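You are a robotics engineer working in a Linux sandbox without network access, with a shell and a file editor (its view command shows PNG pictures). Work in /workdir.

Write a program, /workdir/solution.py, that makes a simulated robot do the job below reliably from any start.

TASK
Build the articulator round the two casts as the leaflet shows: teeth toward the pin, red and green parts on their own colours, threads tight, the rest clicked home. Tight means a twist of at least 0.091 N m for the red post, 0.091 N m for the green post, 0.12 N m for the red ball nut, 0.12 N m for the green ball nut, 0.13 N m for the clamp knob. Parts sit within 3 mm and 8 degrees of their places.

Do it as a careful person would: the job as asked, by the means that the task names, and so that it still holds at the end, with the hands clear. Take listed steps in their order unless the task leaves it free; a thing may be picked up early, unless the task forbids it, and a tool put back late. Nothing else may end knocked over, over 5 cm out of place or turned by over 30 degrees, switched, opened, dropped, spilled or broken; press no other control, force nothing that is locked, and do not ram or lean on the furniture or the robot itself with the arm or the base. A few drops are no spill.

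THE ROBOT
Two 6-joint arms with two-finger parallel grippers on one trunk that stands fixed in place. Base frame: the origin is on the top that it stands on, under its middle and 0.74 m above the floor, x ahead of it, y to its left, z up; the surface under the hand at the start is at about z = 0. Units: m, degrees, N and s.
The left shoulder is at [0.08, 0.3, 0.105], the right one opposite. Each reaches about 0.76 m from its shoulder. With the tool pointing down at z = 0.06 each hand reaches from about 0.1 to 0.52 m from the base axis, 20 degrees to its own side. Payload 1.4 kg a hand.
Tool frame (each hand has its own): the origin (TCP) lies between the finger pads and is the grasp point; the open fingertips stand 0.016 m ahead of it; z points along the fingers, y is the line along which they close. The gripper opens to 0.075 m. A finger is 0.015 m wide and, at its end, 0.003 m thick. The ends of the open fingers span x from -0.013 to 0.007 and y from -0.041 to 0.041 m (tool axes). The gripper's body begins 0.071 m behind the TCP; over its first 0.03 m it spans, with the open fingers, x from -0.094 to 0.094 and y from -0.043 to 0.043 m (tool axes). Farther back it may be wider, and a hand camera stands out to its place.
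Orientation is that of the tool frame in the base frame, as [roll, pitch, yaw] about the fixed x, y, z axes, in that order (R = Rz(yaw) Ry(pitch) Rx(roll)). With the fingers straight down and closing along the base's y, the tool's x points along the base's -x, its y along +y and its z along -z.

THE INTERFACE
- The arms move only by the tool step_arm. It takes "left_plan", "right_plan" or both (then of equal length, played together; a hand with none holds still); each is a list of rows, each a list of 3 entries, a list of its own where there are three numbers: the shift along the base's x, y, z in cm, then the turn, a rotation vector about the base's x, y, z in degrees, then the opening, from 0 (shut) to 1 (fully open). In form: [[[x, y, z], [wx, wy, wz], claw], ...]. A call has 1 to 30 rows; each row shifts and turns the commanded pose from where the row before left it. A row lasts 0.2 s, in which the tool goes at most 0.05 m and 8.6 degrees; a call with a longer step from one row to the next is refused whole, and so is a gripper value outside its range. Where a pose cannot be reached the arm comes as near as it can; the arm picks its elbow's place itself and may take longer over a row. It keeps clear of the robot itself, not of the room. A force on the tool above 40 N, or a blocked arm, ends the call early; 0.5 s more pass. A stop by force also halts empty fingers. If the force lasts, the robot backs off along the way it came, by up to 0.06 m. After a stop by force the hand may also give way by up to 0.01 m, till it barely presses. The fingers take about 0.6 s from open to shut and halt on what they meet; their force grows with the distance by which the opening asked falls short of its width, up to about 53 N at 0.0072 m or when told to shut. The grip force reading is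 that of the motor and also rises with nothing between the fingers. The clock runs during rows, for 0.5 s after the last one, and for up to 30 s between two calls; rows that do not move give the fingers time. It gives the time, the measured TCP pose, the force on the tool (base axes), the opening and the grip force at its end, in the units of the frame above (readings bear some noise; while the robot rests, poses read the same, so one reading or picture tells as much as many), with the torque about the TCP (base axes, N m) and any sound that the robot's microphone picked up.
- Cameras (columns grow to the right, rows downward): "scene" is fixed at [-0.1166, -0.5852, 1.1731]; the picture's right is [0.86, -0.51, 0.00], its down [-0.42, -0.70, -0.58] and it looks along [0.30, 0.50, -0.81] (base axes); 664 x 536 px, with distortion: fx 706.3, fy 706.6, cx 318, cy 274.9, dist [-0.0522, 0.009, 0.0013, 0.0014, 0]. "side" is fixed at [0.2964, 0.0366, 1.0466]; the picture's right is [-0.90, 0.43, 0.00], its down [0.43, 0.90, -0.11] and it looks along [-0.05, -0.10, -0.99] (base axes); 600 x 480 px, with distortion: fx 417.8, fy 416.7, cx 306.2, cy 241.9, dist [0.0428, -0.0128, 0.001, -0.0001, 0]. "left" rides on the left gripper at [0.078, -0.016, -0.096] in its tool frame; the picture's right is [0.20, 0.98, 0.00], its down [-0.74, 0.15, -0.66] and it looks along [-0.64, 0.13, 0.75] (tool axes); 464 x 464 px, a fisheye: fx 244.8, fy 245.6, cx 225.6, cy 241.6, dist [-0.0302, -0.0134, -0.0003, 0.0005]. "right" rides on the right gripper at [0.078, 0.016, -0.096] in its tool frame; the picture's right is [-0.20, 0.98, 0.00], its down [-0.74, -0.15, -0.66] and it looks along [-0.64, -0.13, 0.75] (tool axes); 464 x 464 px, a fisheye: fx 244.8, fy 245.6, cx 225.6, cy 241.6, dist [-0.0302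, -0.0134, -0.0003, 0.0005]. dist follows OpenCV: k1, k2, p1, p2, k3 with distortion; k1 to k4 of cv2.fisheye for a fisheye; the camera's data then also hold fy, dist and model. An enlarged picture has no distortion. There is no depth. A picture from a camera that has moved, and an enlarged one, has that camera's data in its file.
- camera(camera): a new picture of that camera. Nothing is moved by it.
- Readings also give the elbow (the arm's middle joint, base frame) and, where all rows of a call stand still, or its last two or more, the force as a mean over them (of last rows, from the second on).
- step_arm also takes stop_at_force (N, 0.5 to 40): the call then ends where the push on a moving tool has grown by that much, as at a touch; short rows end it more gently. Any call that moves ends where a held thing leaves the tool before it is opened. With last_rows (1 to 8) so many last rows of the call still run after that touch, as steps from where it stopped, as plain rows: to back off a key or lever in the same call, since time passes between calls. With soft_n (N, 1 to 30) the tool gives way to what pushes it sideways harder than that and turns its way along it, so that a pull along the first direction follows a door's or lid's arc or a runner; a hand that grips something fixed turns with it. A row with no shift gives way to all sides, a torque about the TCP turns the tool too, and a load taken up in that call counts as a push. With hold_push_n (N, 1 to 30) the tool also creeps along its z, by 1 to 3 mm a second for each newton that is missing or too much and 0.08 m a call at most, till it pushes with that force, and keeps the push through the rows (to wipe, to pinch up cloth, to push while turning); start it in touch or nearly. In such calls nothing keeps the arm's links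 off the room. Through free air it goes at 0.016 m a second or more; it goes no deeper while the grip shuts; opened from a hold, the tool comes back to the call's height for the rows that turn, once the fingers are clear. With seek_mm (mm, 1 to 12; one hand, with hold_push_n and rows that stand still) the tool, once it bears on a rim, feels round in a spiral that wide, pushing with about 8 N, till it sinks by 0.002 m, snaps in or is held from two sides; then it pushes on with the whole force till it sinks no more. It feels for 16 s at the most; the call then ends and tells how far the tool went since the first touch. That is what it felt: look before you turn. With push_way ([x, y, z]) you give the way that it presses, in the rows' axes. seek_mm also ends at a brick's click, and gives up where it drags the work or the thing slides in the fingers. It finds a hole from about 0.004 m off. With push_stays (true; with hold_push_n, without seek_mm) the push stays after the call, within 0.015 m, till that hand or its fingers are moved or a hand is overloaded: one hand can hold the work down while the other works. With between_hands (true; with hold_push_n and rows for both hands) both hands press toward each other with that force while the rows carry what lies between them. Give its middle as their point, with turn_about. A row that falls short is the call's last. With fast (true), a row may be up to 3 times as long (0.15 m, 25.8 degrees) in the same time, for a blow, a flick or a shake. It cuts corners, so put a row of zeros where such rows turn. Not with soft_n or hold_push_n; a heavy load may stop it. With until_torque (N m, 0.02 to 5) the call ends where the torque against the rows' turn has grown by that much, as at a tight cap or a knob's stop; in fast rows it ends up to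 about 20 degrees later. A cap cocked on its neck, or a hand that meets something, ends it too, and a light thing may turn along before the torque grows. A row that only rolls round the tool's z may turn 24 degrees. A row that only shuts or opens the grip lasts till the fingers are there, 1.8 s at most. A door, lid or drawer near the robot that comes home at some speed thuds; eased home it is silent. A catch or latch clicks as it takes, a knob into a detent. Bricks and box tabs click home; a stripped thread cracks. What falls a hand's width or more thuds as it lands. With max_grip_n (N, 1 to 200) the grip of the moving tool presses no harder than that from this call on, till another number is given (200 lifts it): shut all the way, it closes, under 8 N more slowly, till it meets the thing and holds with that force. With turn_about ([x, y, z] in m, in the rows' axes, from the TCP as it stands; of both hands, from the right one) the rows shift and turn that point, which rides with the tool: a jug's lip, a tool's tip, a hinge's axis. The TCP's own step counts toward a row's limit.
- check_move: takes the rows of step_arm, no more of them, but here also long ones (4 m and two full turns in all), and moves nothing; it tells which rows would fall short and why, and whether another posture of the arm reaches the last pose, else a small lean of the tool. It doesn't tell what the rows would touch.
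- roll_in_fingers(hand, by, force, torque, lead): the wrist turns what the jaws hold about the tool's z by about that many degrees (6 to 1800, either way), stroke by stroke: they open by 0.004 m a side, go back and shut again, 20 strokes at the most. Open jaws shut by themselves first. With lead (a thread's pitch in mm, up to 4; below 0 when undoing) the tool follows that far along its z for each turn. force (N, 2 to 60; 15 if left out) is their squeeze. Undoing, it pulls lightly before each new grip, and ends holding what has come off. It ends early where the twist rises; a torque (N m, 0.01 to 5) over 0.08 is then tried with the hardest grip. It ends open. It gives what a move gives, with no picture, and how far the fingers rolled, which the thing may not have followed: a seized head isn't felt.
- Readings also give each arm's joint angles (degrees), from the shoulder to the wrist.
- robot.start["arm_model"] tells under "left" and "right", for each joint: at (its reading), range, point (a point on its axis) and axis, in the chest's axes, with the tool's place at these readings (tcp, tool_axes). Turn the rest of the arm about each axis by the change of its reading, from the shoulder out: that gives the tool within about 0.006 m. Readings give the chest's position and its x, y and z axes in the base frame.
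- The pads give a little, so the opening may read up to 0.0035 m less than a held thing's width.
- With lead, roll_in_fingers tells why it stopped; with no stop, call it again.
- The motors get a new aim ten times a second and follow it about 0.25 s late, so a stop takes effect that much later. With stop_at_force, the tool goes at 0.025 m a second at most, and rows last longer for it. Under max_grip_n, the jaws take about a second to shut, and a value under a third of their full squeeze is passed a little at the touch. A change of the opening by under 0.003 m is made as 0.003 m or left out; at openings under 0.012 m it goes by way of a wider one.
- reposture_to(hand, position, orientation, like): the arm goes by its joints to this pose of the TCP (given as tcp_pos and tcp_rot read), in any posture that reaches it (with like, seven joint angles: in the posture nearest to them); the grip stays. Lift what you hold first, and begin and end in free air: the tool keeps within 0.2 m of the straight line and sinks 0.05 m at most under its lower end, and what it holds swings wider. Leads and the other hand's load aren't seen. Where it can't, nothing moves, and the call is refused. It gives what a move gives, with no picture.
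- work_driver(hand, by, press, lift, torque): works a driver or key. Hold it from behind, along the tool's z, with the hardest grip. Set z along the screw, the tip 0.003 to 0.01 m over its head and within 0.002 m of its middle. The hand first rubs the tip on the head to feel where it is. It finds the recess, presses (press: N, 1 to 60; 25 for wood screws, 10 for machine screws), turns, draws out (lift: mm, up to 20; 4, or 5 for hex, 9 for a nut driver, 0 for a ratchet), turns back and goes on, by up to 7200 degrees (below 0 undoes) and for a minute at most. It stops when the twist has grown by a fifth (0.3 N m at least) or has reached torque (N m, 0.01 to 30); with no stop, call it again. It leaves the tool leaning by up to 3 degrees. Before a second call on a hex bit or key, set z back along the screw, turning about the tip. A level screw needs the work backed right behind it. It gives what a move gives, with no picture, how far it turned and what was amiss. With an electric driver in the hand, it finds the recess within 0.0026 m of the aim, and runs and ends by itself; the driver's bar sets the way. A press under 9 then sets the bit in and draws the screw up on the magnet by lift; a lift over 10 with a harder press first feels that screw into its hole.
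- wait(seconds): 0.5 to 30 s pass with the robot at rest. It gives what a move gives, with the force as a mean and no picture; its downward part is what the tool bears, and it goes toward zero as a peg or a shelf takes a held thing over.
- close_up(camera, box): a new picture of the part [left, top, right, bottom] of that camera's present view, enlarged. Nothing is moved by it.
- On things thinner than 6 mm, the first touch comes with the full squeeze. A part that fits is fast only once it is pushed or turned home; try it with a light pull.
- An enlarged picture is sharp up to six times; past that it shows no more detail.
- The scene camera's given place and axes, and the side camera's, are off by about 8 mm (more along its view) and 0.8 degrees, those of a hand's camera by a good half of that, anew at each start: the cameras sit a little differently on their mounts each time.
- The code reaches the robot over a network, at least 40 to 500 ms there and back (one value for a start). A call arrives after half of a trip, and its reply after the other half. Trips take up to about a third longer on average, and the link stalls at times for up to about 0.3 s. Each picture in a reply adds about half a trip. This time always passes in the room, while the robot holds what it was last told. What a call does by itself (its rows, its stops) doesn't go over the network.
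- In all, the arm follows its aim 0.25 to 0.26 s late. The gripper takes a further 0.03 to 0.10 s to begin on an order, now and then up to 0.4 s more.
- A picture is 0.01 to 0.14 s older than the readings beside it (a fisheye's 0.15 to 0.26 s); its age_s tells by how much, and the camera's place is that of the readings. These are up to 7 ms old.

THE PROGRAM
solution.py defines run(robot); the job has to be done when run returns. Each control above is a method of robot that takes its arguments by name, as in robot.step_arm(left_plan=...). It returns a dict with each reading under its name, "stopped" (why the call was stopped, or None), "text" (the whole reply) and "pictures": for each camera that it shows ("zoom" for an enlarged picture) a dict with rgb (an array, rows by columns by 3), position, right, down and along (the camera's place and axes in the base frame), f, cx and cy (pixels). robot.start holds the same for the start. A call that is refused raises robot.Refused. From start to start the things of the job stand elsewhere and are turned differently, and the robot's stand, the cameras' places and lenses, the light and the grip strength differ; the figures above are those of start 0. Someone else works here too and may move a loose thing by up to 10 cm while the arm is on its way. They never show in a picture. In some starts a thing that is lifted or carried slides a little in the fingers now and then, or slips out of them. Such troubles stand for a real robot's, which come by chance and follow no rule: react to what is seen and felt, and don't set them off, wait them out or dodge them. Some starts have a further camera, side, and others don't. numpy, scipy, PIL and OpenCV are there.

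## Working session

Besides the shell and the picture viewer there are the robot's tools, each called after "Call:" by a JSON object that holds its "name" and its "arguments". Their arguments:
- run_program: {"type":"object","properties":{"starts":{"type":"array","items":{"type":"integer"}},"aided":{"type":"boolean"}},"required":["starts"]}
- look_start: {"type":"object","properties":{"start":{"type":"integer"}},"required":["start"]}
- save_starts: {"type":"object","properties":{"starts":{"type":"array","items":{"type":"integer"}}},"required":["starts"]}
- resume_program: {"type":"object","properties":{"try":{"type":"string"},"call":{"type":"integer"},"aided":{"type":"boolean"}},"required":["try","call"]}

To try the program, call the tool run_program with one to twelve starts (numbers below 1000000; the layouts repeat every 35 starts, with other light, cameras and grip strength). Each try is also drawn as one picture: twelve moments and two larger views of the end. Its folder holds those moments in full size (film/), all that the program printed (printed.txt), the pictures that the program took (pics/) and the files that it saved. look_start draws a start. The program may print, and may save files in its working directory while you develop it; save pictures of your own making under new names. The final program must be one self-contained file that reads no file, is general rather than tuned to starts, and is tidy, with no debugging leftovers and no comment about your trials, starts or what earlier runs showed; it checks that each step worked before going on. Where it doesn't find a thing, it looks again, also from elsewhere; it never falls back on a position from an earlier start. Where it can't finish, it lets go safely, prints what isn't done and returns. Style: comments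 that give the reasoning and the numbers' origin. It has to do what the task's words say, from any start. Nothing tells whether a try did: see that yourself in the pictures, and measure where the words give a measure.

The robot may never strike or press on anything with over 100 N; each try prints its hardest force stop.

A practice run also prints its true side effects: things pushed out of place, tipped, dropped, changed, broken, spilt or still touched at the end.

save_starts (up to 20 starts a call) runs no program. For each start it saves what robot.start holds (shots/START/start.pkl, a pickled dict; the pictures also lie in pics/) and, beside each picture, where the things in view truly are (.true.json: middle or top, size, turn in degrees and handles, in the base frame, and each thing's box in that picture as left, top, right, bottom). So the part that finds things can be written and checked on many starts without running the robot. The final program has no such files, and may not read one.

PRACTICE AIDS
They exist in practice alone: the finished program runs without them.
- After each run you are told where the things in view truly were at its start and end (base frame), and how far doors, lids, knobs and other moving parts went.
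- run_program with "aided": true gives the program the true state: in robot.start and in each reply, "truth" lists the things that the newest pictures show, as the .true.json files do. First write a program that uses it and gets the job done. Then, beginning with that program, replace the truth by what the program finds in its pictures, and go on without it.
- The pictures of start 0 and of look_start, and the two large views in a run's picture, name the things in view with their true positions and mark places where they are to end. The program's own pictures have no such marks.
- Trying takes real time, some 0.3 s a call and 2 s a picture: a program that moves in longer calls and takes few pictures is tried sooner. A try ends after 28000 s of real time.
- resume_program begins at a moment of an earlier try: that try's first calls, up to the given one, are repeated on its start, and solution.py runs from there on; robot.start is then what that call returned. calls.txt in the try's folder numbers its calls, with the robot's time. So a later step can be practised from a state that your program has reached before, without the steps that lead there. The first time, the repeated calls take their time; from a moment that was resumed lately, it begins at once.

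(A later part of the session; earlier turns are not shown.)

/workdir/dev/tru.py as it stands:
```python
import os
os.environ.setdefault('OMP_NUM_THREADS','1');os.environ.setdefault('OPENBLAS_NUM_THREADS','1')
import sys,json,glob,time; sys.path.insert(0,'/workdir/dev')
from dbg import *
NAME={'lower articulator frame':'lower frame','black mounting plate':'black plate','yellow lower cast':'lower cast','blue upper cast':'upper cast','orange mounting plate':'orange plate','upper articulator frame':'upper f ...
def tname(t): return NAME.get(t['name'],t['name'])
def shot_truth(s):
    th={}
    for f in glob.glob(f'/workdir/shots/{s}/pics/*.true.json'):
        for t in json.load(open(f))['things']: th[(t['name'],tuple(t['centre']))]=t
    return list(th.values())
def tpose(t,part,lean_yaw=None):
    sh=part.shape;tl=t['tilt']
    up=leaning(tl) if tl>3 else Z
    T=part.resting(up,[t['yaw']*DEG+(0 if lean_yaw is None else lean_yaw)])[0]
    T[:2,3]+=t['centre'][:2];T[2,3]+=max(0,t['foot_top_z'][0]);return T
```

```bash
cd /workdir; cat src/66_plan*
```

```text
# ======================================================================================
# Planning: which hand takes a part and how, where it is set down if it has to change hands or be
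# turned over, and which way the arm goes. Prices are in units of "somewhat awkward".
# ======================================================================================

FINGER_PLAY = 5 * MM                                    # between an open finger and the part
SWEEP_PLAY = 5 * MM                                     # more opening, for swinging back round a part
DRAW = 0.035                                            # straight up, this frees the guide pin from its sleeve
SHORT = 4 * MM                                          # the last aiming is done this far above a touch
REGRIP = 4.0                                            # the price of setting a part down on the way

Move = namedtuple("Move", "arm take width place final")  # take: the grip; place: the part's pose after it


def opening_for(width):
    return np.minimum(width + 2 * FINGER_PLAY, FULL_OPENING)


def leans(grips):
    return np.arccos(-grips.pose[:, 2, 2].clip(-1, 1))


def spun(part, T):
    """The poses that look the same as T. The first of a round part has its y level."""
    first = math.atan2(T[2, 1], T[2, 0]) if part.spins == ROUND else 0.0
    return T @ pose(rotation=rot(np.outer(first + np.arange(part.spins) * 2 * math.pi / part.spins, Z)))


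def tool_prices(bench, arm, part, places, grips, widths, lift, exact=True):
    """The price of each of the grips on a part that has the pose of the same number; the hand must
    also be able to rise by lift. Unless exact, nothing but the bench top counts as in the way."""
    tools = places @ grips
    prices = np.full(len(tools), np.inf)
    keep = np.flatnonzero(tools[:, 2, 2] < -0.25)
    q = inverse(arm.side, tools[keep])
    room = np.minimum(arm.room(q), arm.room(inverse(arm.side, shifted(tools[keep], Z * lift))))
    keep, q, room = (array[room > 2 * DEG] for array in (keep, q, room))
    local = finger_spheres(opening_for(widths[keep]))
    fingers, hand = placed(tools[keep], local), placed(tools[keep], hand_spheres(arm.side))
    low, bulk = ((spheres[..., 2] - spheres[..., 3]).min(-1) for spheres in (fingers, hand))
    fine = (low > 0.8 * MM) & (bulk > 3 * MM)
    keep, q, room, local, fingers, bulk = (array[fine] for array in (keep, q, room, local, fingers, bulk))
    if not len(keep):
        return prices
    tilt = np.arccos(-tools[keep, 2, 2].clip(-1, 1))
    reach = np.linalg.norm((tools[keep, :3, 3] - ARM_BASE[arm.side])[:, :2], axis=1)
    price = (tilt / (45 * DEG)) ** 2 + 2 * ramp(room, 12 * DEG, 2 * DEG) ** 2 + (np.abs(reach - 0.3) / 0.2) ** 2
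    price += 0.3 * (q[:, 4] / (45 * DEG)) ** 2
    if exact:
        touch = bench.clearance(fingers, [part])
        beside = np.min([bench.clearance(fingers + (0, 0, rise, 0), [part]) for rise in (0.005, 0.02, 0.04)], 0)
        own = apply(grips[keep], local[..., :3])
        own = (part.shape.distance(own.reshape(-1, 3)).reshape(own.shape[:2]) - local[..., 3]).min(1)
        bulk = bench.arm_clearance(arm, q, bench.robot_besides(arm, arm.partner.parking), [part])
        price += 3 * ramp(beside, 6 * MM, 0) ** 2
        price[(np.minimum(touch, beside) < 0.6 * MM) | (own < FINGER_PLAY - 1.5 * MM) | (bulk < 3 * MM)] = np.inf
    prices[keep] = price + 3 * ramp(bulk, CAP, 0) ** 2
    return prices


def grip_prices(bench, part, T, lift, wanted=None, exact=True):
    """For each arm and each grip on a part at T: the price, and the pose like T that it is had at."""
    places, grips = spun(part, T), part.grips
    prices = np.full((len(bench.arms), len(places), len(grips.pose)), np.inf)
    for number, arm in enumerate(bench.arms):
        asked = np.ones(prices.shape[1:], bool) if wanted is None else np.tile(wanted[number], (len(places), 1))
        # The pads must close on the part's sides at about the same height.
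        asked &= np.abs(places[:, 2, :3] @ grips.pose[:, :3, 1].T) < (0.2 if part.spins == ROUND else 0.75)
        spin, grip = np.nonzero(asked)
        if len(spin) and np.linalg.norm(T[:2, 3] - ARM_BASE[arm.side][:2]) < 0.75:
            prices[number, spin, grip] = tool_prices(bench, arm, part, places[spin], grips.pose[grip],
                                                     grips.width[grip], lift, exact)
    return prices.min(1), places[prices.argmin(1)]


def free_places(bench, part):
    """Poses in which a part can be set down on bare bench, each with the price of its being cramped."""
    room = bench.room
    taken = room.taken | room.outline(bench.located([part]), 0)
    free = cv2.distanceTransform((~taken).astype(np.uint8), cv2.DIST_L2, 5) * room.CELL

    def free_at(points):
        cells = room.cells(points).round().astype(int).clip(0, np.subtract(room.shape, 1))
        return free[cells[..., 0], cells[..., 1]]
    spots = at_height(np.mgrid[0.08:0.45:0.012, -0.55:0.55:0.012].reshape(2, -1).T, 0)
    worth = np.minimum(free_at(spots), part.shape.radius + 0.035) - 0.06 * np.hypot(spots[:, 0] - 0.24, spots[:, 1])
    places = []
    for _ in range(7):
        spot = spots[worth.argmax()]
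        worth[np.linalg.norm(spots - spot, axis=1) < 0.07] = -1
        for up, price in part.layings:
            turns = 1 if abs(up[2]) > 0.999 and part.spins == ROUND else 8
            for T in shifted(part.resting(up, np.arange(turns) * 2 * math.pi / turns), spot):
                gap = free_at(apply(T, part.shape.spheres[:, :3])).min()
                if gap > 0.012:
                    places.append((T, price + 2 * ramp(gap, 0.035, 0.012)))
    return places


def plan_move(bench, part, seat):
    """The first move of the cheapest way to bring a part to its seat, or without a seat just out of the
    way; None if there is none."""
    grips = part.grips
    start, start_poses = grip_prices(bench, part, part.T, DRAW)
    start = start + grips.price + part.penalty

    def move(total, poses, final):
        arm, grip = np.unravel_index(total.argmin(), total.shape)
        return Move(bench.arms[arm], inv(part.T) @ start_poses[arm, grip] @ grips.pose[grip], grips.width[grip],
                    poses[arm, grip] @ grips.pose[grip], final)
    if np.isinf(start.min()):
        return None
    goal = np.full(start.shape, np.inf)
    if seat is not None:
        goal, goal_poses = grip_prices(bench, part, seat, part.travel + SHORT)
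        # A leaning hand sees the seat badly, and its soft wrist cannot push straight down.
        goal += (leans(grips) / (22 * DEG)) ** 2
        direct = start + goal
        if direct.min() <= start.min() + (goal + grips.price).min() + REGRIP:
            return move(direct, goal_poses, True) if np.isfinite(direct.min()) else None
    # Each free place is first priced roughly, and exactly once it comes out as the best first stop.
    places = free_places(bench, part)
    stops = np.array([grip_prices(bench, part, T, DRAW, exact=False)[0] + price for T, price in places])
    exact = {}
    while len(places):
        ahead, onward = goal, np.zeros(len(places))
        for _ in range(3 if seat is not None else 0):
            onward = (stops + ahead + grips.price).min((1, 2)) + REGRIP
            ahead = np.minimum(goal, (stops + onward[:, None, None]).min(0))
        totals = (start + stops).min((1, 2)) + onward
        best = totals.argmin()
        if totals[best] >= (start + goal).min():
            break
        if best in exact:
            return move(start + stops[best], exact[best], False)
        T, price = places[best]
        prices, exact[best] = grip_prices(bench, part, T, DRAW)
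        stops[best] = prices + price
    return move(start + goal, goal_poses, True) if np.isfinite((start + goal).min()) else None


def plan_push(bench, part):
    """The most upright hold of a part that sits on the articulator."""
    prices, places = grip_prices(bench, part, part.T, SHORT)
    prices += part.grips.price + (leans(part.grips) / (10 * DEG)) ** 2
    arm, grip = np.unravel_index(prices.argmin(), prices.shape)
    if np.isinf(prices.min()):
        raise Setback(f"no hand can push the {part.name}")
    tool = places[arm, grip] @ part.grips.pose[grip]
    return Move(bench.arms[arm], inv(part.T) @ tool, part.grips.width[grip], tool, True)


def drawn_up(q, lean, wrist):
    """The same bearing with the forearm rising a little, so that the hand is 0.2 m or more up."""
    return np.array([q[0], lean * DEG, (69 - lean) * DEG, wrist * DEG, 0, q[5]])


def plan_route(bench, arm, goal, tries=25):
    """A joint path to the goal that keeps clear of everything, by way of drawn-up postures if need be."""
    start = arm.wrist.q
    routes = [(start, goal)]
    for lean, wrist in itertools.product((-30, -10, 15), (80, 45)):
        first, last = drawn_up(start, lean, wrist), drawn_up(goal, lean, wrist)
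        routes += [(start, (first + last) / 2, goal), (start, first, goal), (start, last, goal), (start, first, last, goal)]
    for rise in (0.04, 0.09):
        first, last = (inverse_leaning(arm.side, shifted(forward(arm.side, q), Z * rise)) for q in (start, goal))
        if arm.room(np.array([first, last])).min() > 0:
            middle = drawn_up((start + goal) / 2, -10, 60)
            routes += [(start, first, last, goal), (start, first, middle, last, goal), (start, last, goal),
                       (start, first, goal)]
    routes.sort(key=lambda route: np.linalg.norm(np.diff(route, axis=0), axis=1).sum())
    # Where none of these will do, as between the other arm and the articulator, one picked at random may.
    for scatter in np.random.default_rng(0).normal(0, 18 * DEG, (tries, 2, 6)):
        first, last = np.clip((start, goal) + scatter, JOINT_LOW + 10 * DEG, JOINT_HIGH - 10 * DEG)
        routes += [(start, first, drawn_up(goal, -20, 60), goal), (start, drawn_up(start, -20, 60), last, goal),
                   (start, first, last, goal)]
    best, least = None, -np.inf
    for stations in routes:
        path = joint_line(*stations)
        gaps = bench.moving_clearance(arm, path)
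        # The ends are as close to things as they are; from there the gap has to widen.
        tips = forward(arm.side, path)[:, :3, 3]
        due = [gaps[end] - 3 * MM + 0.15 * np.linalg.norm(tips - tips[end], axis=1) for end in (0, -1)]
        spare = (gaps - np.minimum(np.minimum(*due), CAP - 2 * MM)).min()
        if spare >= 0:
            return path
        if spare > least and gaps.min() > min(gaps[0], gaps[-1], 6 * MM) - 2 * MM:
            best, least = path, spare
    if best is None:
        raise Setback("there is no free way for the arm")
    return best


def plan_viewpoint(bench, arm, part, other_sight, later):
    """The way to a posture from which an arm's camera sees the foot of a part and its seat as much across
    another line of sight as may be, clear of the spheres that the other arm will fill later. Or None."""
    def clear_of_other(q):
        bulk = [arm.ends(q), placed(forward(arm.side, q), hand_spheres(arm.side)), link_spheres(arm.side, q)]
        return gap_between(np.concatenate(bulk, 1), later)
    foot = part.T[:3, 3]
    bearing = math.atan2(*(foot - ARM_BASE[arm.side])[1::-1])
    q = np.random.default_rng(0).uniform((-55, -50, 40, -75, -65, -105), (55, 75, 168, 80, 65, 105), (20000, 6)) * DEG
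    q[:, 0] += bearing
    cameras = forward(arm.side, q) @ arm.camera.mount.value
    eyes = cameras[:, :3, 3]
    distance, sights = np.linalg.norm(foot - eyes, axis=1), unit(foot - eyes)
    # Enlarged six times, a pixel is 0.7 mrad; nearer than 0.2 m the shapes' own errors matter more.
    doubt = np.hypot(distance, 0.2) / (np.linalg.norm(np.cross(sights, other_sight), axis=1) + 0.05)
    doubt *= 1 + 2 * (sights[:, 2] + 0.25) ** 2         # heights show best from just above the level
    doubt[((sights * cameras[:, :3, 2]).sum(1) < math.cos(35 * DEG)) | (distance < 0.13) | (arm.room(q) < 5 * DEG)] = np.inf
    best = np.argsort(doubt)[:min(500, np.isfinite(doubt).sum())]
    if len(best):
        best = best[(clear_of_other(q[best]) > 0.025) & (bench.moving_clearance(arm, q[best]) > 0.017)][:80]
    local = part.shape.spheres[:, :3]
    local = local[local[:, 2] < local[:, 2].min() + 0.02]
    points = np.vstack([apply(part.T, local), foot - np.outer((4, 8, 12), Z) * MM])
    around = [body for body in bench.bodies([part]) if body not in arm.fingers]
    spheres = bench.robot_besides(arm, arm.partner.wrist.q)
    for k in best:
        free = in_sight(eyes[k], points, spheres) & (first_hit(around, eyes[k], points - eyes[k])[0] > 0.97)
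        doubt[k] /= (free.mean() + 0.01) * (0.1 + (bench.room.distance(np.linspace(eyes[k], foot, 40)[:-6]) > 0).all())
    for k in best[doubt[best].argsort()][:12]:
        with contextlib.suppress(Setback):
            path = plan_route(bench, arm, q[k], tries=0)
            if clear_of_other(path).min() > 0.012:      # so that the way back stays open too
                return path
    return None


def plan_putting_down(bench, arm):
    """The move that sets down what an arm holds, in the grip that it has."""
    part, options = arm.load, []
    for T, price in free_places(bench, part):
        places = spun(part, T)
        grips = np.tile(inv(part.value), (len(places), 1, 1))
        prices = tool_prices(bench, arm, part, places, grips, np.full(len(places), arm.held_width), DRAW)
        options.append((price + prices.min(), places[prices.argmin()] @ grips[0]))
    price, place = min(options, key=lambda option: option[0], default=(np.inf, None))
    if np.isinf(price):
        raise Setback(f"there is no room to put the {part.name} down")
    return Move(arm, inv(part.value), arm.held_width, place, False)


def plan_strokes(bench, part, seat):
    """The arm, width and tool poses of the longest sweep that turns a seated part clockwise."""
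    grips, best = part.grips, None
    upright = np.flatnonzero(leans(grips) < 16 * DEG)
    places = seat @ pose(rotation=rot(np.outer(-np.arange(72) * 5 * DEG, Z)))
    for arm, grip in itertools.product(bench.arms, upright):
        many = np.tile(grips.pose[grip], (72, 1, 1))
        prices = tool_prices(bench, arm, part, places, many, np.full(72, grips.width[grip] + SWEEP_PLAY), 2 * MM)
        first = np.argmax(prices)                       # joint 6 cannot make a whole turn, so there is a gap
        runs, count = ndimage.label(np.roll(prices, -first) < 4.5)
        for number in range(1, count + 1):
            spins = (np.flatnonzero(runs == number) + first) % 72
            spins = spins[max(0, len(spins) - 41) // 2:][:41]
            worth = len(spins) / 12 - prices[spins].mean() - grips.price[grip] - 8.5 * leans(grips)[grip]
            if len(spins) > 5 and (best is None or worth > best[0]):
                best = worth, arm, grips.width[grip], places[spins] @ grips.pose[grip]
    if best is None:
        raise Setback("no hand can turn the " + part.name)
    return best[1:]
```

```bash
cd /workdir; cat src/70_hands* src/74_fit*
```

```text
# ======================================================================================
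# Handling parts. Every touch is aimed by a picture that shows the hand and the part together.
# ======================================================================================

STANDOFF = 0.035                                        # from where a part or a seat is first looked at
PAD_GIVE = 4.5 * MM                                     # the task allows the pads 3.5 mm


def twin_near(part, T, like):
    """Of the poses that look the same as T, the one that is nearest to another."""
    turn, step = yaw_of(inv(T) @ like), 2 * math.pi / part.spins
    return T @ pose(rotation=rot(Z * (turn if part.spins == ROUND else round(turn / step) * step)))


def top_of(part):
    return apply(part.T, part.shape.hull)[:, 2].max()


class Hands:
    def __init__(self, bench):
        self.bench, self.belief = bench, bench.belief

    def check_load(self, arm):
        part = arm.load
        if part is not None and arm.width < arm.held_width - PAD_GIVE:
            self.let_go(arm)
            part.score = 0.0
            raise Setback(f"the {part.name} is not in the fingers")

    def go(self, arm, path, **options):
        done = arm.follow(path, **options)
        self.check_load(arm)
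        if not done:
            raise Setback("the arm was stopped")

    def rise(self, arm, height):
        self.go(arm, arm.line_to(shifted(arm.wrist.T, Z * height)), speed=0.012)

    def park(self, arm):
        if np.abs(arm.wrist.q - arm.parking).max() > 6 * DEG:
            self.go(arm, plan_route(self.bench, arm, arm.parking))

    def travel(self, arm, q):
        if not arm.room(q) > -2 * DEG:
            raise Setback("the arm does not reach")
        self.park(arm.partner)
        self.go(arm, plan_route(self.bench, arm, q))

    @staticmethod
    def above(arm, part, T):
        """The posture straight above a tool pose in which the fingertips are clear of a part."""
        return inverse_leaning(arm.side, shifted(T, Z * max(top_of(part) + 0.012 - apply(T, TIP)[2], STANDOFF)))

    def see(self, camera, groups, points, margin=0.012):
        """Fits each group to a new picture of the points. Tells for each whether it was found."""
        view = self.bench.look(camera, points, margin)
        # The fingers' width vouches for a held part, so less of its edges will do.
        least = [0.7 * FOUND if isinstance(group[0].parent, Wrist) else FOUND for group in groups]
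        return [view is not None and (self.bench.observe(view, group, share) or 0) >= share
                for group, share in zip(groups, least)]

    def see_part(self, arm, part):
        doubt = math.sqrt(np.trace(self.belief.doubt(part, arm.camera)[:3, :3]))
        return self.see(arm.camera, [[part]], apply(part.T, part.shape.hull), 0.008 + 2 * doubt)[0]

    def see_load(self, arm):
        """A carried part may have slid, mostly along the pads and round the line of closing."""
        for scale in (1, 3):
            self.belief.loosen(arm.load, scale * np.array([2 * MM, 0.3 * MM, 2 * MM, 0.6 * DEG, 4 * DEG, 0.6 * DEG]))
            if self.see_part(arm, arm.load):
                return
        raise Setback(f"the {arm.load.name} cannot be made out in the fingers")

    def close_in(self, arm, goal, point, watch, tolerance, radius):
        """Stops just above the tool pose goal(), and sets the other joints so that joint 2 alone will bring
        a point (tool axes) and all within a radius of it there. Returns the angle for joint 2."""
        self.go(arm, arm.line_to(shifted(goal(), Z * SHORT)), speed=0.008)
        for tries_left in range(4, -1, -1):
            watch()
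            here, there = apply(arm.wrist.T, point), apply(goal(), point)
            turns = arm.fine_turns(here, there - here, difference(goal(), arm.wrist.T)[5])
            others = turns * (1, 0, 1, 1, 1, 1)
            step = arm.point_jacobian(here) @ others
            if not tries_left or np.linalg.norm(step[:2]) + abs(step[5]) * radius < tolerance:
                break
            if np.linalg.norm(step[:3]) > 6 * MM:
                self.go(arm, arm.line_to(shifted(goal(), Z * SHORT)), speed=0.008)
            else:
                if here[2] + min(step[2], 0) - there[2] < 1.5 * MM:
                    others[1] = turns[1] + SHORT / arm.point_jacobian(here)[2, 1]
                arm.creep(others)
        return turns[1]

    def approach(self, move, part):
        """Goes above a part and looks at it. Tells whether the move that was planned still suits."""
        arm, before = move.arm, part.T
        arm.opening = float(opening_for(move.width))
        self.travel(arm, self.above(arm, part, part.T @ move.take))
        self.bench.allow_for_nudge(part)
        if not self.see_part(arm, part):
            part.score = 0.0
            part.duds.append(part.T[:3, 3])
            raise Setback(f"the {part.name} is not where it was")
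        self.bench.rest_on_support(part)
        if part.spins == ROUND:                         # pictures tell nothing of its spin
            part.value = twin_near(part, part.T, before)
        step = difference(part.T @ move.take, before @ move.take)
        return np.linalg.norm(step[:3]) < 7 * MM and np.linalg.norm(step[3:]) < 8 * DEG

    def grasp(self, move, part, watch):
        arm = move.arm
        angle = self.close_in(arm, lambda: part.T @ move.take, TIP, watch, 0.9 * MM, 0.01)
        arm.creep(angle * np.eye(6)[1])
        arm.set_grip(0, max_grip_n=200)
        arm.load, arm.held_width = part, move.width
        self.belief.hand_over(part, arm.wrist)
        # Closing centres the part and squares it to the pads; it hardly moves it along them.
        self.belief.loosen(part, [1 * MM, 3 * MM, 0.7 * MM, 2 * DEG, 1.5 * DEG, 2 * DEG])
        self.check_load(arm)
        if arm.width > move.width + 3 * MM:
            self.let_go(arm)
            raise Setback(f"the fingers have not closed on the {part.name}")
        if part.spins == ROUND:
            site, line = apply(part.T, part.shape.middle * Z), arm.wrist.T[:3, 1]
            self.belief.state(part, site, line, (arm.wrist.T[:3, 3] - site) @ line, 0.7 * MM, arm.wrist)

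    def pick(self, move, part):
        self.grasp(move, part, lambda: self.see_part(move.arm, part))
        part.clicked = False
        self.rise(move.arm, DRAW + 5 * MM)
        self.see_load(move.arm)

    def let_go(self, arm, parent=None):
        part, arm.load = arm.load, None
        arm.set_grip(opening_for(arm.held_width))
        self.belief.hand_over(part, parent)
        self.belief.loosen(part, np.repeat([1.5 * MM, 2 * DEG], 3))

    def withdraw(self, arm, part):
        self.rise(arm, max(top_of(part) + 0.012 - apply(arm.wrist.T, TIP)[2], 0.03))

    def set_down(self, move, part):
        arm, place = move.arm, move.place @ inv(move.take)
        self.travel(arm, inverse_leaning(arm.side, shifted(move.place, Z * STANDOFF)))
        self.belief.loosen(part, [2 * MM, 0.3 * MM, 2 * MM, 0.6 * DEG, 4 * DEG, 0.6 * DEG])
        self.see_part(arm, part)
        self.go(arm, arm.line_to(shifted(twin_near(part, place, part.T) @ inv(part.value), Z * SHORT)), speed=0.008)
        corners, tips = apply(part.T, part.shape.hull), placed(arm.wrist.T, finger_spheres(arm.width))
        drop = min(corners[:, 2].min(), (tips[:, 2] - tips[:, 3]).min()) + 1 * MM
        arm.sink(-drop / arm.point_jacobian(corners.mean(0))[2, 1])
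        arm.relax()
        self.let_go(arm)
        self.withdraw(arm, part)
        self.belief.loosen(part, np.repeat([4 * MM, 5 * DEG], 3))
        if not self.see_part(arm, part):
            part.score = 0.0
            raise Setback(f"the {part.name} has not stayed where it was put")
        self.bench.rest_on_support(part)


# ======================================================================================
# Fitting parts to the articulator. A peg's chamfer forgives 1.3 mm, and one camera is less sure than
# that along its line of sight, so the idle hand watches from the side.
# ======================================================================================

SEATED = 1.2 * MM                                       # over its seat, a part counts as down
CLICK_FORCE = 30                                        # the task's push fits take up to about 25 N
PITCH = 1 * MM                                          # a post takes four turns for its 4 mm
PAD_FRICTION = 0.46                                     # from the torque at which a gripped post slips
RUNNING_GRIP = 14                                       # N: twice what turns a free thread without slip
FINAL_TWIST, PROOF_TWIST = 0.4, 0.14                    # N m: the task asks for 0.091 to 0.13


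def seat_of(part):
    return part.on.T @ inv(part.on.seat) @ part.seat


def height_of(part):
    return part.T[2, 3] - seat_of(part)[2, 3]


def on_pegs(part):
    return (part.on.home and np.linalg.norm((part.T - seat_of(part))[:2, 3]) < 2.5 * MM and part.T[2, 2] > 0.98
            and -3 * MM < height_of(part) < part.stages[-1] - 1 * MM)


class Fitter(Hands):
    def see_seat(self, part, *cameras):
        """Looks at a part and at the articulator round its seat. Tells how often each was found."""
        self.bench.start_afresh()
        self.belief.loosen(part, np.repeat([1.5 * MM, 1 * DEG], 3))
        found = []
        for camera in cameras:
            seat = seat_of(part)[:3, 3]
            points = np.vstack([apply(part.T, part.shape.hull).clip(seat - 0.07, seat + 0.07),
                                part.T[:3, 3] + square_around(0.025), seat + square_around(0.035) - 0.02 * Z])
            found.append(self.see(camera, [self.bench.assembly([part]), [part]], points))
        return np.sum(found, 0)[::-1]

    def see_articulator(self, camera):
        """A wide look, for when the camera has just come or the frame may have been pushed."""
        for _ in range(2):
            self.bench.allow_for_nudge(self.bench.frame)
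            points = np.vstack([apply(part.T, part.shape.hull) for part in self.bench.assembly()])
            if self.see(camera, [self.bench.assembly()], points)[0]:
                return True
            self.bench.doubt_camera(camera)
        return False

    def witnesses(self, arm, part, drop=0.0):
        """Brings the other hand to watch a part, out of the way of this one as it goes down by drop and
        up again. Returns the cameras that there are to watch with."""
        other, sight = arm.partner, unit(part.T[:3, 3] - arm.camera.T[:3, 3])
        later = [inverse_leaning(arm.side, shifted(arm.wrist.T, Z * rise)) for rise in (-drop, -drop / 2, 0, 0.04)]
        later = np.vstack([spheres(q) for q in later if not np.isnan(q).any() for spheres in (arm.spheres, arm.ends)])
        path = plan_viewpoint(self.bench, other, part, sight, later)
        if path is None:
            return [arm.camera, *self.bench.fixed]
        self.go(other, path)
        other.relax()
        self.see_articulator(other.camera)
        return [other.camera, arm.camera]

    def mate(self, move, part):
        """Brings a held part down over its pegs, as far as it goes without force. Returns the cameras."""
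        arm = move.arm

        def goal(height, offset=0.0):
            return shifted(twin_near(part, seat_of(part), move.place @ part.value), Z * height + offset) @ inv(part.value)
        self.travel(arm, inverse_leaning(arm.side, goal(part.travel + 0.025)))
        self.see_load(arm)
        if not self.see_articulator(arm.camera):
            self.bench.frame.score = 0.0
            raise Setback("the articulator is not where it was")
        self.go(arm, arm.line_to(goal(part.travel + 0.012)), speed=0.008)
        cameras = self.witnesses(arm, part, part.travel + 0.012)
        self.see_seat(part, *cameras)
        clicks = arm.clicks
        for stage in part.stages:
            # Twice where the pictures say, and then round about that place.
            for offset in at_height(np.vstack([np.zeros((2, 2)), circle(1.3 * MM, 5)]), 0):
                angle = self.close_in(arm, lambda: goal(stage, offset), part.value[:3, 3],
                                      lambda: self.see_seat(part, *cameras), 0.45 * MM,
                                      0.0 if part.spins == ROUND else 0.7 * part.shape.radius)
                foot = part.T[:3, 3]
                arm.sink(angle - min(stage - part.thread, 7 * MM) / arm.point_jacobian(foot)[2, 1], arm.bias_for(foot, -3 * Z))
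                self.check_load(arm)
                self.see_seat(part, *cameras)
                if arm.clicks > clicks or height_of(part) < stage - 1.5 * MM:
                    break
                self.rise(arm, 0.008)
                self.see_load(arm)
            else:
                raise Setback(f"the {part.name} does not go on")
        if part.stages[-1] - part.thread > 10 * MM:
            self.go(arm, arm.line_to(goal(part.thread)), speed=0.004, push=(part.T[:3, 3], -2 * Z))
        part.clicked = arm.clicks > clicks
        if part.thread or part.loose or arm.wrist.T[2, 2] > -math.cos(20 * DEG):
            arm.ease_off()
        elif not part.clicked:
            self.press(arm, part)
        return cameras

    def press(self, arm, part):
        """Pushes a held part straight down, harder and harder till it clicks, and eases off again."""
        clicks, start, second, point = arm.clicks, arm.wrist.reading, np.eye(6)[1], part.T[:3, 3]
        for force in np.arange(6, CLICK_FORCE + 1, 6):
            aim = np.where(second, arm.wrist.reading + arm.lag(second), start + arm.resting_lead())
            aim += arm.bias_for(point, -force * Z)
            if not arm.send([(aim + inverse(arm.side, arm.aim)) / 2, aim, aim]) or arm.clicks > clicks:
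                break
        part.clicked = arm.clicks > clicks
        arm.ease_off()

    def leave(self, arm, part, cameras=None):
        """Takes the hand off a part on the articulator, and makes sure that it sits on its pegs."""
        if arm.load is not None:
            self.let_go(arm, self.bench.frame)
        self.withdraw(arm, part)
        cameras = cameras or self.witnesses(arm, part)
        for _ in range(2):
            if self.see_seat(part, *cameras).all() and on_pegs(part):
                self.bench.settle(part, max(height_of(part), 0))
                return self.park(arm.partner)
            self.belief.loosen(part, np.repeat([4 * MM, 8 * DEG], 3))
        self.belief.hand_over(part, None)
        raise Setback(f"the {part.name} does not sit on its pegs")

    def push_home(self, part):
        """Takes a new hold, from straight above, of a part that has not clicked yet."""
        move = plan_push(self.bench, part)
        move.arm.opening = float(opening_for(move.width))
        self.travel(move.arm, self.above(move.arm, part, part.T @ move.take))
        self.see_articulator(move.arm.camera)
        self.grasp(move, part, lambda: self.see_mounted(move.arm, part))
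        self.press(move.arm, part)
        self.leave(move.arm, part)

    def see_mounted(self, arm, part):
        self.bench.start_afresh()
        self.bench.settle(part, height_of(part))
        points = np.vstack([apply(part.T, part.shape.hull), seat_of(part)[:3, 3] + square_around(0.03)])
        return self.see(arm.camera, [self.bench.assembly([part]) + [part]], points)[0]

    def stroke(self, arm, part, width, angle, firm):
        """Turns a part clockwise with one grip. A firm stroke also pushes, which keeps the frame from
        turning along, and reads the twist as it goes. Returns the angle made and the greatest twist."""
        opening, axis = arm.opening, seat_of(part)[:3, 3]
        arm.set_grip(0, max_grip_n=FINAL_TWIST / (PAD_FRICTION * width) if firm else RUNNING_GRIP)
        if abs(arm.width - width) > PAD_GIVE:
            arm.set_grip(opening)
            raise Setback(f"the fingers have missed the {part.name}")
        turns = np.linspace(0, angle, 3 + int(angle / (5 * DEG)))
        tools = pose(axis - np.outer(turns / (2 * math.pi), Z * PITCH), rot(np.outer(-turns, Z))) @ shifted(arm.wrist.T, -axis)
        path = inverse(arm.side, tools)
        count = max(2, np.cumprod(arm.room(path) > -1 * DEG).sum())
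        twists = []
        for first in range(0, count - 1, 3 if firm else count):
            arm.follow(path[:count][first:first + 4 if firm else count], speed=0.012 if firm else 0.045,
                       push=(axis, -12 * Z * firm))
            twists.append(arm.torque[2])
        made = turns[count - 1] + difference(tools[count - 1], arm.wrist.T)[5]
        arm.ease_off()
        arm.set_grip(opening)
        return made, max(twists)

    def tighten(self, part):
        """Screws a part down in strokes: a light grip runs it nearly home and a hard one finishes it.
        Returns the arm, and whether the twist has risen by more than the task asks."""
        arm, width, tools = plan_strokes(self.bench, part, seat_of(part))
        sweep = shifted(tools, -seat_of(part)[:3, 3])
        height = part.thread if height_of(part) > part.thread - 1 * MM else height_of(part) - 0.5 * MM
        left = height / PITCH * 2 * math.pi

        def tool(number=0):
            return shifted(sweep[number], seat_of(part)[:3, 3] + Z * height)

        def turn(angle, firm):
            """One stroke, the swing back round the part, and a look to set the fingers right again."""
            nonlocal left, height
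            made, twist = self.stroke(arm, part, width, angle, firm)
            left -= made
            height = max(left, 0) / (2 * math.pi) * PITCH
            self.bench.settle(part, height)
            back = inverse(arm.side, shifted(tool(slice(None, None, -1)), Z * MM))
            self.go(arm, back[np.abs(back[:-1, 5] - arm.wrist.q[5]).argmin():], speed=0.12, fast=True)
            self.see_mounted(arm, part)
            here, there = apply(arm.wrist.T, TIP), apply(tool(), TIP)
            if np.linalg.norm(there - here) > 1.5 * MM:
                arm.creep(arm.fine_turns(here, there - here, 0) * (1, 1, 1, 1, 1, 0))
            return twist
        arm.opening = float(opening_for(width + SWEEP_PLAY))
        self.travel(arm, self.above(arm, part, tool()))
        self.see_articulator(arm.camera)
        arm.creep(self.close_in(arm, tool, TIP, lambda: self.see_mounted(arm, part), 1 * MM, 0.0) * np.eye(6)[1])
        idle = turn(40 * DEG, True)                     # the joints' friction shows as a twist too
        for _ in range(60):
            if left > 30 * DEG:
                turn(min(left - 20 * DEG, (len(sweep) - 1) * 5 * DEG), False)
        hard = 0
        for _ in range(11):                             # a whole turn and more
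            hard = hard + 1 if turn(40 * DEG, True) > idle + PROOF_TWIST else 0
            if hard == 2:
                break
        return arm, hard == 2
```

```bash
cd /workdir; cat src/80_job* dev/har.py dev/lg.sh dev/build.py dev/ed.py dev/ov.py
```

```text
# ======================================================================================
# The job.
# ======================================================================================

ATTEMPTS = 10


def vantage(arm, point):
    """A posture high over the bench, from which the hand's camera looks down at a point."""
    way = point - ARM_BASE[arm.side]
    return drawn_up((math.atan2(way[1], way[0]), 0, 0, 0, 0, 0), np.interp(np.hypot(*way[:2]), (0.2, 0.45), (-32, 15)), 83)


class Job(Fitter):
    def __init__(self, robot):
        super().__init__(Bench(robot))
        self.move = self.moved = None                   # the move that was begun last, and its part

    def look_over(self, camera, tile, parts=None, thorough=False):
        view = self.bench.look(camera, np.vstack([tile + square_around(TILE - 0.01), tile + 0.1 * Z]))
        if view is not None:
            self.bench.recheck(view)
            self.bench.search(view, tile, parts or self.bench.missing(), thorough)

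    def survey(self):
        bench = self.bench
        for arm in bench.arms:
            tips = [(FINGER_FRONT * MM, way * (arm.width / 2 + out), z) for way in (-1, 1)
                    for out, z in ((0, 0.016), (0.016, -0.035))]
            self.see(arm.camera, [arm.fingers], apply(arm.wrist.T, tips))
            self.go(arm, joint_line(arm.wrist.q, drawn_up(arm.wrist.q, 15, 83), arm.parking))
        tiles = sorted(TILES, key=lambda tile: np.hypot(1.5 * (tile[0] - 0.3), tile[1]))
        for camera in bench.fixed[::-1]:
            bench.glimpse(camera)
            for tile in tiles:
                if camera.sees(tile):
                    self.look_over(camera, tile)
        for arm in bench.arms:
            own = [tile for tile in TILES if tile[1] * ARM_BASE[arm.side][1] > 0
                   and np.linalg.norm((tile - ARM_BASE[arm.side])[:2]) > 0.12]
            for tile in sorted(own, key=lambda tile: -vantage(arm, tile)[0] * ARM_BASE[arm.side][1]):
                self.go(arm, joint_line(arm.wrist.q, vantage(arm, tile)))
                self.look_over(arm.camera, tile)
                bench.glimpse(arm.camera)
            self.go(arm, joint_line(arm.wrist.q, arm.parking))
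        bench.room.carve(bench.located())
        bench.frame.home = True

    def find(self, part):
        """Seeks a part that is not where it was: nearby first, and in its usual ways of lying first."""
        bench = self.bench
        near = part.T[:3, 3] * (1, 1, 0)
        tiles = [near] + sorted(TILES, key=lambda tile: np.linalg.norm(tile - near))
        for count, thorough in ((5, False), (7, True), (len(tiles), False), (len(tiles), True)):
            for tile in tiles[:count]:
                arm = bench.arms[int(tile[1] < 0)]
                if np.linalg.norm((tile - ARM_BASE[arm.side])[:2]) < 0.15:
                    arm = arm.partner
                self.travel(arm, vantage(arm, tile))
                for camera in [arm.camera, *bench.fixed]:
                    if part.score < SURE and camera.sees(tile):
                        self.look_over(camera, tile, [part], thorough)
                if part.score >= SURE:
                    break
            if part.score >= (LIKELY if thorough else SURE):
                return bench.room.forget([part])
        raise Setback(f"the {part.name} is nowhere to be seen")

    def find_articulator(self):
        """What has been built so far hides the lower frame, so it is sought as one thing."""
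        bench, shape = self.bench, Shape()
        for part in bench.assembly():
            shape.include(part.shape, part.seat[:3, 3])
        whole = Part("articulator", shape.finish(), BLUE, (0, 0, 0))
        whole.value = bench.frame.value
        self.find(whole)
        bench.frame.value, bench.frame.score = whole.value, whole.score
        self.belief.add(bench.frame, free_spread(whole.T, 5 * MM, 0.5 * MM))
        bench.room.forget(bench.assembly())

    def carry(self, part, seat):
        """Picks a part up, and sets it down again unless the hold suits its seat. Tells whether a hold is
        possible at all."""
        move = plan_move(self.bench, part, seat)
        if move is not None:
            self.move, self.moved = move, part
            if self.approach(move, part):
                self.pick(move, part)
                if not move.final:
                    self.set_down(move, part)
        return move is not None

    def fetch(self, part):
        """Gets a part into a hold that suits its seat, first clearing away what lies on or against it."""
        bench = self.bench
        for _ in range(10):
            if part.score < LIKELY:
                self.find(part)
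            riders = bench.touching(bench.frame, -3 * MM * Z, 0) + bench.touching(part, -3 * MM * Z, 0)
            if not any(self.carry(other, None) for other in riders if other is not part):
                if not (self.carry(part, seat_of(part)) or any(self.carry(other, None) for other in bench.touching(part, 0, 0.03))):
                    raise Setback(f"no hand can take the {part.name}")
            if self.move.arm.load is part:
                return
        raise Setback(f"the {part.name} cannot be brought into a hold that suits")

    def install(self, part):
        bench = self.bench
        if bench.frame.score < LIKELY:
            self.find_articulator()
        if part.parent is not bench.frame:
            if not isinstance(part.parent, Wrist):
                self.fetch(part)
            self.leave(self.move.arm, part, self.mate(self.move, part))
        down = height_of(part) < SEATED
        if part.thread:
            arm, fast = self.tighten(part)
            self.leave(arm, part)
        elif not (part.loose or part.clicked):
            self.push_home(part)
        if not (height_of(part) < SEATED and (fast or down if part.thread else part.loose or part.clicked or down)):
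            raise Setback(f"the {part.name} is not home")
        part.home = True

    def clear_hands(self, keep=None):
        """Gets the hands away from whatever they are at, and empties them of all but one part."""
        bench = self.bench
        for arm in bench.arms:
            arm.relax()
            if arm.load is not None and on_pegs(arm.load):
                self.let_go(arm, bench.frame)
            # Whatever the fingers are round, or have put a part into, straight up is the way out.
            for _ in range(3):
                if bench.moving_clearance(arm, arm.wrist.q[None])[0] < 0.012:
                    with contextlib.suppress(Setback):
                        self.rise(arm, 0.025)
        for arm in sorted(bench.arms, key=lambda arm: bool(self.move and arm is self.move.arm)):
            if arm.load not in (None, keep):
                self.set_down(plan_putting_down(bench, arm), arm.load)
            if arm.load is None:
                self.park(arm)

    def shun_last_hold(self):
        """Makes the hold that has failed dearer, with those like it, so that another is tried next."""
        if self.move is not None:
            part, approach = self.moved, self.move.take[:3, 2]
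            alike = np.abs(part.grips.pose[:, 2, 2] - approach[2]) < 0.1
            part.penalty = part.penalty + np.outer([arm is self.move.arm for arm in self.bench.arms], 0.5 + alike)

    def persist(self, part):
        for attempt in range(ATTEMPTS):
            try:
                if attempt:
                    self.clear_hands(keep=part if attempt % 2 and self.move and self.move.final else None)
                return self.install(part)
            except Setback as setback:
                print(f"{part.name}, attempt {attempt + 1}: {setback}")
                self.shun_last_hold()
        raise Setback(f"the {part.name} could not be fitted")

    def finish(self):
        for _ in range(3):
            with contextlib.suppress(Setback):
                return self.clear_hands()


def run(robot):
    job = Job(robot)
    try:
        job.survey()
        for part in job.bench.parts[1:]:
            job.persist(part)
    except Setback as setback:
        print("Given up:", setback)
    job.finish()
    left = [part.name for part in job.bench.parts[1:] if not part.home]
    print("Not done: " + ", ".join(left) if left else "The articulator is built.")
from tru import *
import zlib,traceback,functools
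G=dict(robot=None,calls=0,clock=0,n=0,log=None,truth={},depth=0,pics=True)
def log(*a):
    G['log'].write('%6.1f %s%s\n'%(G['clock'],' '*G['depth'],' '.join(str(x) for x in a)));G['log'].flush()
def f1(v): return '['+' '.join('%.1f'%x for x in np.ravel(v))+']'
class Proxy:
    def __getstate__(s): return {}
    def __setstate__(s,d): pass
    def __getattr__(s,n):
        if n.startswith('__'): raise AttributeError(n)
        a=getattr(G['robot'],n)
        if n in('start','Refused'): return a
        def call(**k):
            G['calls']+=1;r=a(**k)
            G['clock']=r.get('clock',G['clock']) or G['clock']
            if n=='close_up': G['piccall']=G['calls']
            if 'truth' in r: G['last_truth']=r['truth']
            if n not in('close_up','camera'):
              for l in r['text'].split('\n'):
                if l.strip() and not any(l.startswith(x) for x in('clock','left_','right_','chest')) and 'joints allow' not in l and 'stops so far' not in l: log('>>',l[:300])
            return r
        return call
def true_all():
    out={}
    for c in('scene','side','left','right'):
        if c in G['robot'].start['pictures'] or G.get('resumed'):
            try: r=Proxy().camera(camera=c)
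            except Exception: continue
            for t in r.get('truth',[]): out[(t['name'],tuple(np.round(t['centre'],2)))]=t
            if G.get('quick',True) and c=='side': break
    return list(out.values())
def true_rel(name):
    if not G['aided']: return
    th=true_all();F=[t for t in th if tname(t)=='lower frame']
    if not F: return
    F=F[0];sh=G['job'].bench.frame.shape;T=pose(F['centre'],rot(Z*F['yaw']*DEG))@pose(-sh.middle);T[2,3]=0
    for t in th:
        if tname(t)==name: log('TRUE',name,'rel',f1(apply(inv(T),t['centre'])/MM),'yaw %.0f tilt %.0f'%(wrapped((t['yaw']-F['yaw'])*DEG)/DEG,t['tilt']),'z',f1(np.array(t['foot_top_z'])/MM),'frame',f1(np.array(F['centre'][:2])/MM),F['yaw'])
def wrap(cls,name,before=None,after=None):
    f=getattr(cls,name)
    @functools.wraps(f)
    def g(*a,**k):
        if before:
            m=before(*a,**k)
            if m is not None: log(name,m)
        G['depth']+=1
        try: r=f(*a,**k)
        finally: G['depth']-=1
        if after:
            m=after(r,*a,**k)
            if m is not None: log(name,'=',m)
        return r
    setattr(cls,name,g)
def nm(b): return getattr(b,'name','finger')
def st(a): return 'p%s F%s Mz%.2f w%.1f'%(f1(a.wrist.T[:3,3]/MM),f1(a.force),a.torque[2],a.width/MM)
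def install_logging():
    obs=Bench.observe
    def observe(s,view,group,*a,**k):
        B=[b.T for b in group];C=view.T;rej=s.belief.reject;acc=s.belief.accept;info={}
        def note(ok):
            info['su']=s.belief.surprise();info['d']=difference(inv(view.T)@group[0].T,inv(C)@B[0]);info['ok']=ok
            if G['pics'] and (G.get('phase')!='survey'):
                G['n']+=1
                with open('obs.pkl','ab') as f: pickle.dump((G['n'],G.get('piccall'),view.camera.name,view.camera.neutral,view.T,[(nm(b),b.T) for b in group],B,[(nm(b),b.T) for b in s.bodies() if b not in group],view.focal,view.centre,view.blockers),f)
                cv2.imwrite('ov/%04d.jpg'%G['n'],overlay(view,group,s.bodies(),1,'%d %s %s'%(G['n'],nm(group[0]),'' if ok else 'REJ')),[1,88])
        s.belief.reject=lambda:(note(False),rej());s.belief.accept=lambda:(note(True),acc())
        try: r=obs(s,view,group,*a,**k)
        finally: del s.belief.reject,s.belief.accept
        if G.get('phase')!='survey': log('see#%d'%G['n'],view.camera.name[:2],nm(group[0]),'-' if r is None else '%.2f'%r,'su%.1f'%info['su'],'d%s %.1f'%(f1(C[:3,:3]@info['d'][:3]/MM),np.linalg.norm(info['d'][3:])/DEG),'' if info['ok'] else 'REJ')
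        return r
    Bench.observe=observe
    wrap(Bench,'admit',before=lambda s,v,p,T,sc:'%s %s %.2f at %s'%(v.camera.name,p.name,sc,f1(apply(T,p.shape.middle)/MM)))
    pm=core.plan_move
    def plan_move(b,p,*a,**k):
        t=time.process_time();m=pm(b,p,*a,**k)
        log('plan',p.name,'NONE' if m is None else '%s final=%s tilt %.0f>%.0f take%s q%s>%s'%(m.arm.side,m.final,angle_between((p.T@m.take)[:3,2],-Z)/DEG,angle_between(m.place[:3,2],-Z)/DEG,f1(apply(m.take,TIP)/MM),(inverse(m.arm.side,p.T@m.take)/DEG).round().astype(int),(inverse(m.arm.side,m.place)/DEG).round().astype(int)),'%.1fs'%(time.process_time()-t));return m
    core.plan_move=plan_move
    wrap(Hands,'travel',after=lambda r,s,a,q:'%s %s'%(a.side,st(a)))
    wrap(Hands,'close_in',after=lambda r,s,a,goal,pt,*x:'J2 %.2f rest %s tilt %.1f %s'%(r/DEG,f1((apply(goal(),pt)-apply(a.wrist.T,pt)-a.point_jacobian(apply(a.wrist.T,pt))[:3,1]*r)/MM),np.linalg.norm(difference(goal(),a.wrist.T)[3:5])/DEG,st(a)))
    wrap(Arm,'creep',after=lambda r,a,t:f1(t/DEG))
    wrap(Arm,'sink',after=lambda r,a,*x,**k:st(a))
    wrap(Hands,'grasp',after=lambda r,s,m,*x:st(m.arm))
    def seat(r,s,p,*c):
        d=np.sqrt(np.diag(s.belief.doubt(p,p.on,p.T[:3,3])))[:3]
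        return '%s h %.1f off %s sd %s tilt %.1f'%(r,height_of(p)/MM,f1((p.T[:2,3]-seat_of(p)[:2,3])/MM),f1(d/MM),angle_between(p.T[:3,2],Z)/DEG)
    wrap(Fitter,'see_seat',after=seat)
    wrap(Fitter,'witnesses',after=lambda r,s,a,p,*x:'%s eye %s q%s'%([c.name for c in r],f1((r[0].T[:3,3]-p.T[:3,3])/MM),(a.partner.wrist.q/DEG).round().astype(int)))
    wrap(Fitter,'press',before=lambda s,a,p:true_rel(p.name),after=lambda r,s,a,p:'click %s %s'%(p.clicked,st(a)))
    for n in('pick','set_down'): wrap(Hands,n,before=lambda s,m,p:p.name)
    wrap(Fitter,'mate',before=lambda s,m,p:p.name)
    wrap(Job,'clear_hands',before=lambda s,**k:'')
    wrap(Job,'find',before=lambda s,p:p.name)
    wrap(Fitter,'push_home',before=lambda s,p:p.name)
    wrap(Fitter,'tighten',before=lambda s,p:p.name,after=lambda r,s,p:str(r[1]))
    wrap(Fitter,'leave',after=lambda r,s,a,p,*x:(true_rel(p.name),'h %.1f'%(height_of(p)/MM))[1])
    wrap(Arm,'follow',after=lambda r,a,*x,**k:st(a) if not r else None)
    wrap(Fitter,'stroke',after=lambda r,s,a,p,w,an,firm:'%.0f>%.0f deg firm=%d twist %.2f'%(an/DEG,r[0]/DEG,firm,r[1]))
    wrap(Arm,'send',after=lambda r,a,aims,**k:st(a) if G.get('verbose') or sys._getframe(2).f_code.co_name=='press' else None)
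    snd=Arm.send
    def send(a,aims,**k):
        b=a.wrist.reading;r=snd(a,aims,**k)
        with open('sends.pkl','ab') as f: pickle.dump((G['clock'],a.side,sys._getframe(1).f_code.co_name,sys._getframe(2).f_code.co_name,a.load is not None,b,np.array(aims),a.wrist.reading,r,a.force,a.torque),f)
        return r
    Arm.send=send
def checkpoint(job,tag):
    g,job.bench.room.glimpses=job.bench.room.glimpses,[]
    open('ck_%s.pkl'%tag,'wb').write(zlib.compress(pickle.dumps((job,G['calls'],G['n'])),1));job.bench.room.glimpses=g
    log('CHECKPOINT',tag,'call',G['calls'],'cpu %.0f'%time.process_time())
def check_survey(job,fix):
    B=job.bench;th=G['start_truth'] if G['aided'] else []
    if G['aided']:
        seen={(t['name'],tuple(np.round(t['centre'],2))):t for t in th+true_all()};th=list(seen.values())
    F=[t for t in th if tname(t)=='lower frame'];off=apply(B.frame.T,B.frame.shape.middle)-F[0]['centre'] if F and B.frame.score>0 else np.zeros(3)
    o=[]
    for p in B.things:
        c=[t for t in th if tname(t)==p.name];m=apply(p.T,p.shape.middle) if p.score>0 else np.full(3,9.)
        d=min([np.linalg.norm((m-off-t['centre'])[:2]) for t in c]) if c else -1e-3
        o.append('%s %.2f%s'%(p.name,p.score,' WRONG' if d>.02 else ''))
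    log('SURVEY off',f1(off/MM),'; '.join(o))
def patch(job):
    if not hasattr(job,'move'): job.move=None
    if not hasattr(job,'moved'): job.move=job.moved=None
    for a in job.bench.arms:
        if not hasattr(a,'extra_lags'): a.extra_lags=np.zeros((2,6))
    for p,n in zip(job.bench.parts,kit()):
        for k,v in vars(n).items():
            if k not in('value','parent','on','score','home','penalty','clicked') or not hasattr(p,k): setattr(p,k,v)
def begin(robot,resume=None):
    G.update(robot=robot,log=open('log.txt','w'),aided='truth' in robot.start,start_truth=robot.start.get('truth'));os.makedirs('ov',exist_ok=True);install_logging()
    if resume:
        job,G['calls'],G['n']=pickle.loads(zlib.decompress(open(resume,'rb').read()));G['resumed']=True
        patch(job)
    else:
        job=Job(Proxy());G['phase']='survey';G['job']=job;job.survey();G['phase']=None;check_survey(job,True)
    G['job']=job;return job
def run_parts(job,upto=99,skip=(),attempts=4):
    core.ATTEMPTS=attempts;core.print=lambda *a:(log('SETBACK',*a),print('%.0f'%G['clock'],*a))
    for k,p in enumerate(job.bench.parts[:upto]):
        if p.home or k in skip: continue
        checkpoint(job,'%02d'%k);log('=====',p.name)
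        try: job.persist(p)
        except Exception:
            log('FAIL',traceback.format_exc());print('FAIL',p.name,traceback.format_exc().strip().split('\n')[-1]);break
    log('END cpu %.0f'%time.process_time())
#!/bin/bash
# lg.sh RUN FROM TO [all]: the log between two times, without the plain lines
awk -v a=$2 -v b=$3 '$1+0>=a && $1+0<=b' /workdir/runs/$1/log.txt | if [ -z "$4" ]; then grep -v "see#.*[0-9] $\|creep\|CHECKP"; else cat; fi | sed 's/  */ /g' | cut -c1-${W:-170}
import glob,sys
txt=''.join(open(f).read() for f in sorted(glob.glob('/workdir/src/*.py')))
open('/workdir/dev/core.py','w').write(txt.rstrip('\n')+'\n')
if len(sys.argv)>1 and sys.argv[1]=='final': open('/workdir/solution.py','w').write(txt.rstrip('\n')+'\n')
def sub(f,a,b):
    f='/workdir/'+(f if '/' in f else [x for x in __import__('glob').glob('src/%s*'%f,root_dir='/workdir')][0])
    s=open(f).read();assert s.count(a)==1,(f,s.count(a),a);open(f,'w').write(s.replace(a,b))
def between(f,a,b,new):
    f='/workdir/'+(f if '/' in f else [x for x in __import__('glob').glob('src/%s*'%f,root_dir='/workdir')][0])
    s=open(f).read();assert s.count(a)==1,(f,s.count(a),a);i=s.index(a);j=s.index(b,i+1) if b else len(s);open(f,'w').write(s[:i]+new+s[j:])
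import sys,cv2,numpy as np
from dbg import sheet
run=sys.argv[1];n=[int(x) for x in sys.argv[2:]]
sheet([cv2.imread(f'/workdir/runs/{run}/ov/{i:04d}.jpg') for i in n],min(len(n),3 if len(n)<7 else 4),size=464 if len(n)<7 else 350)
```

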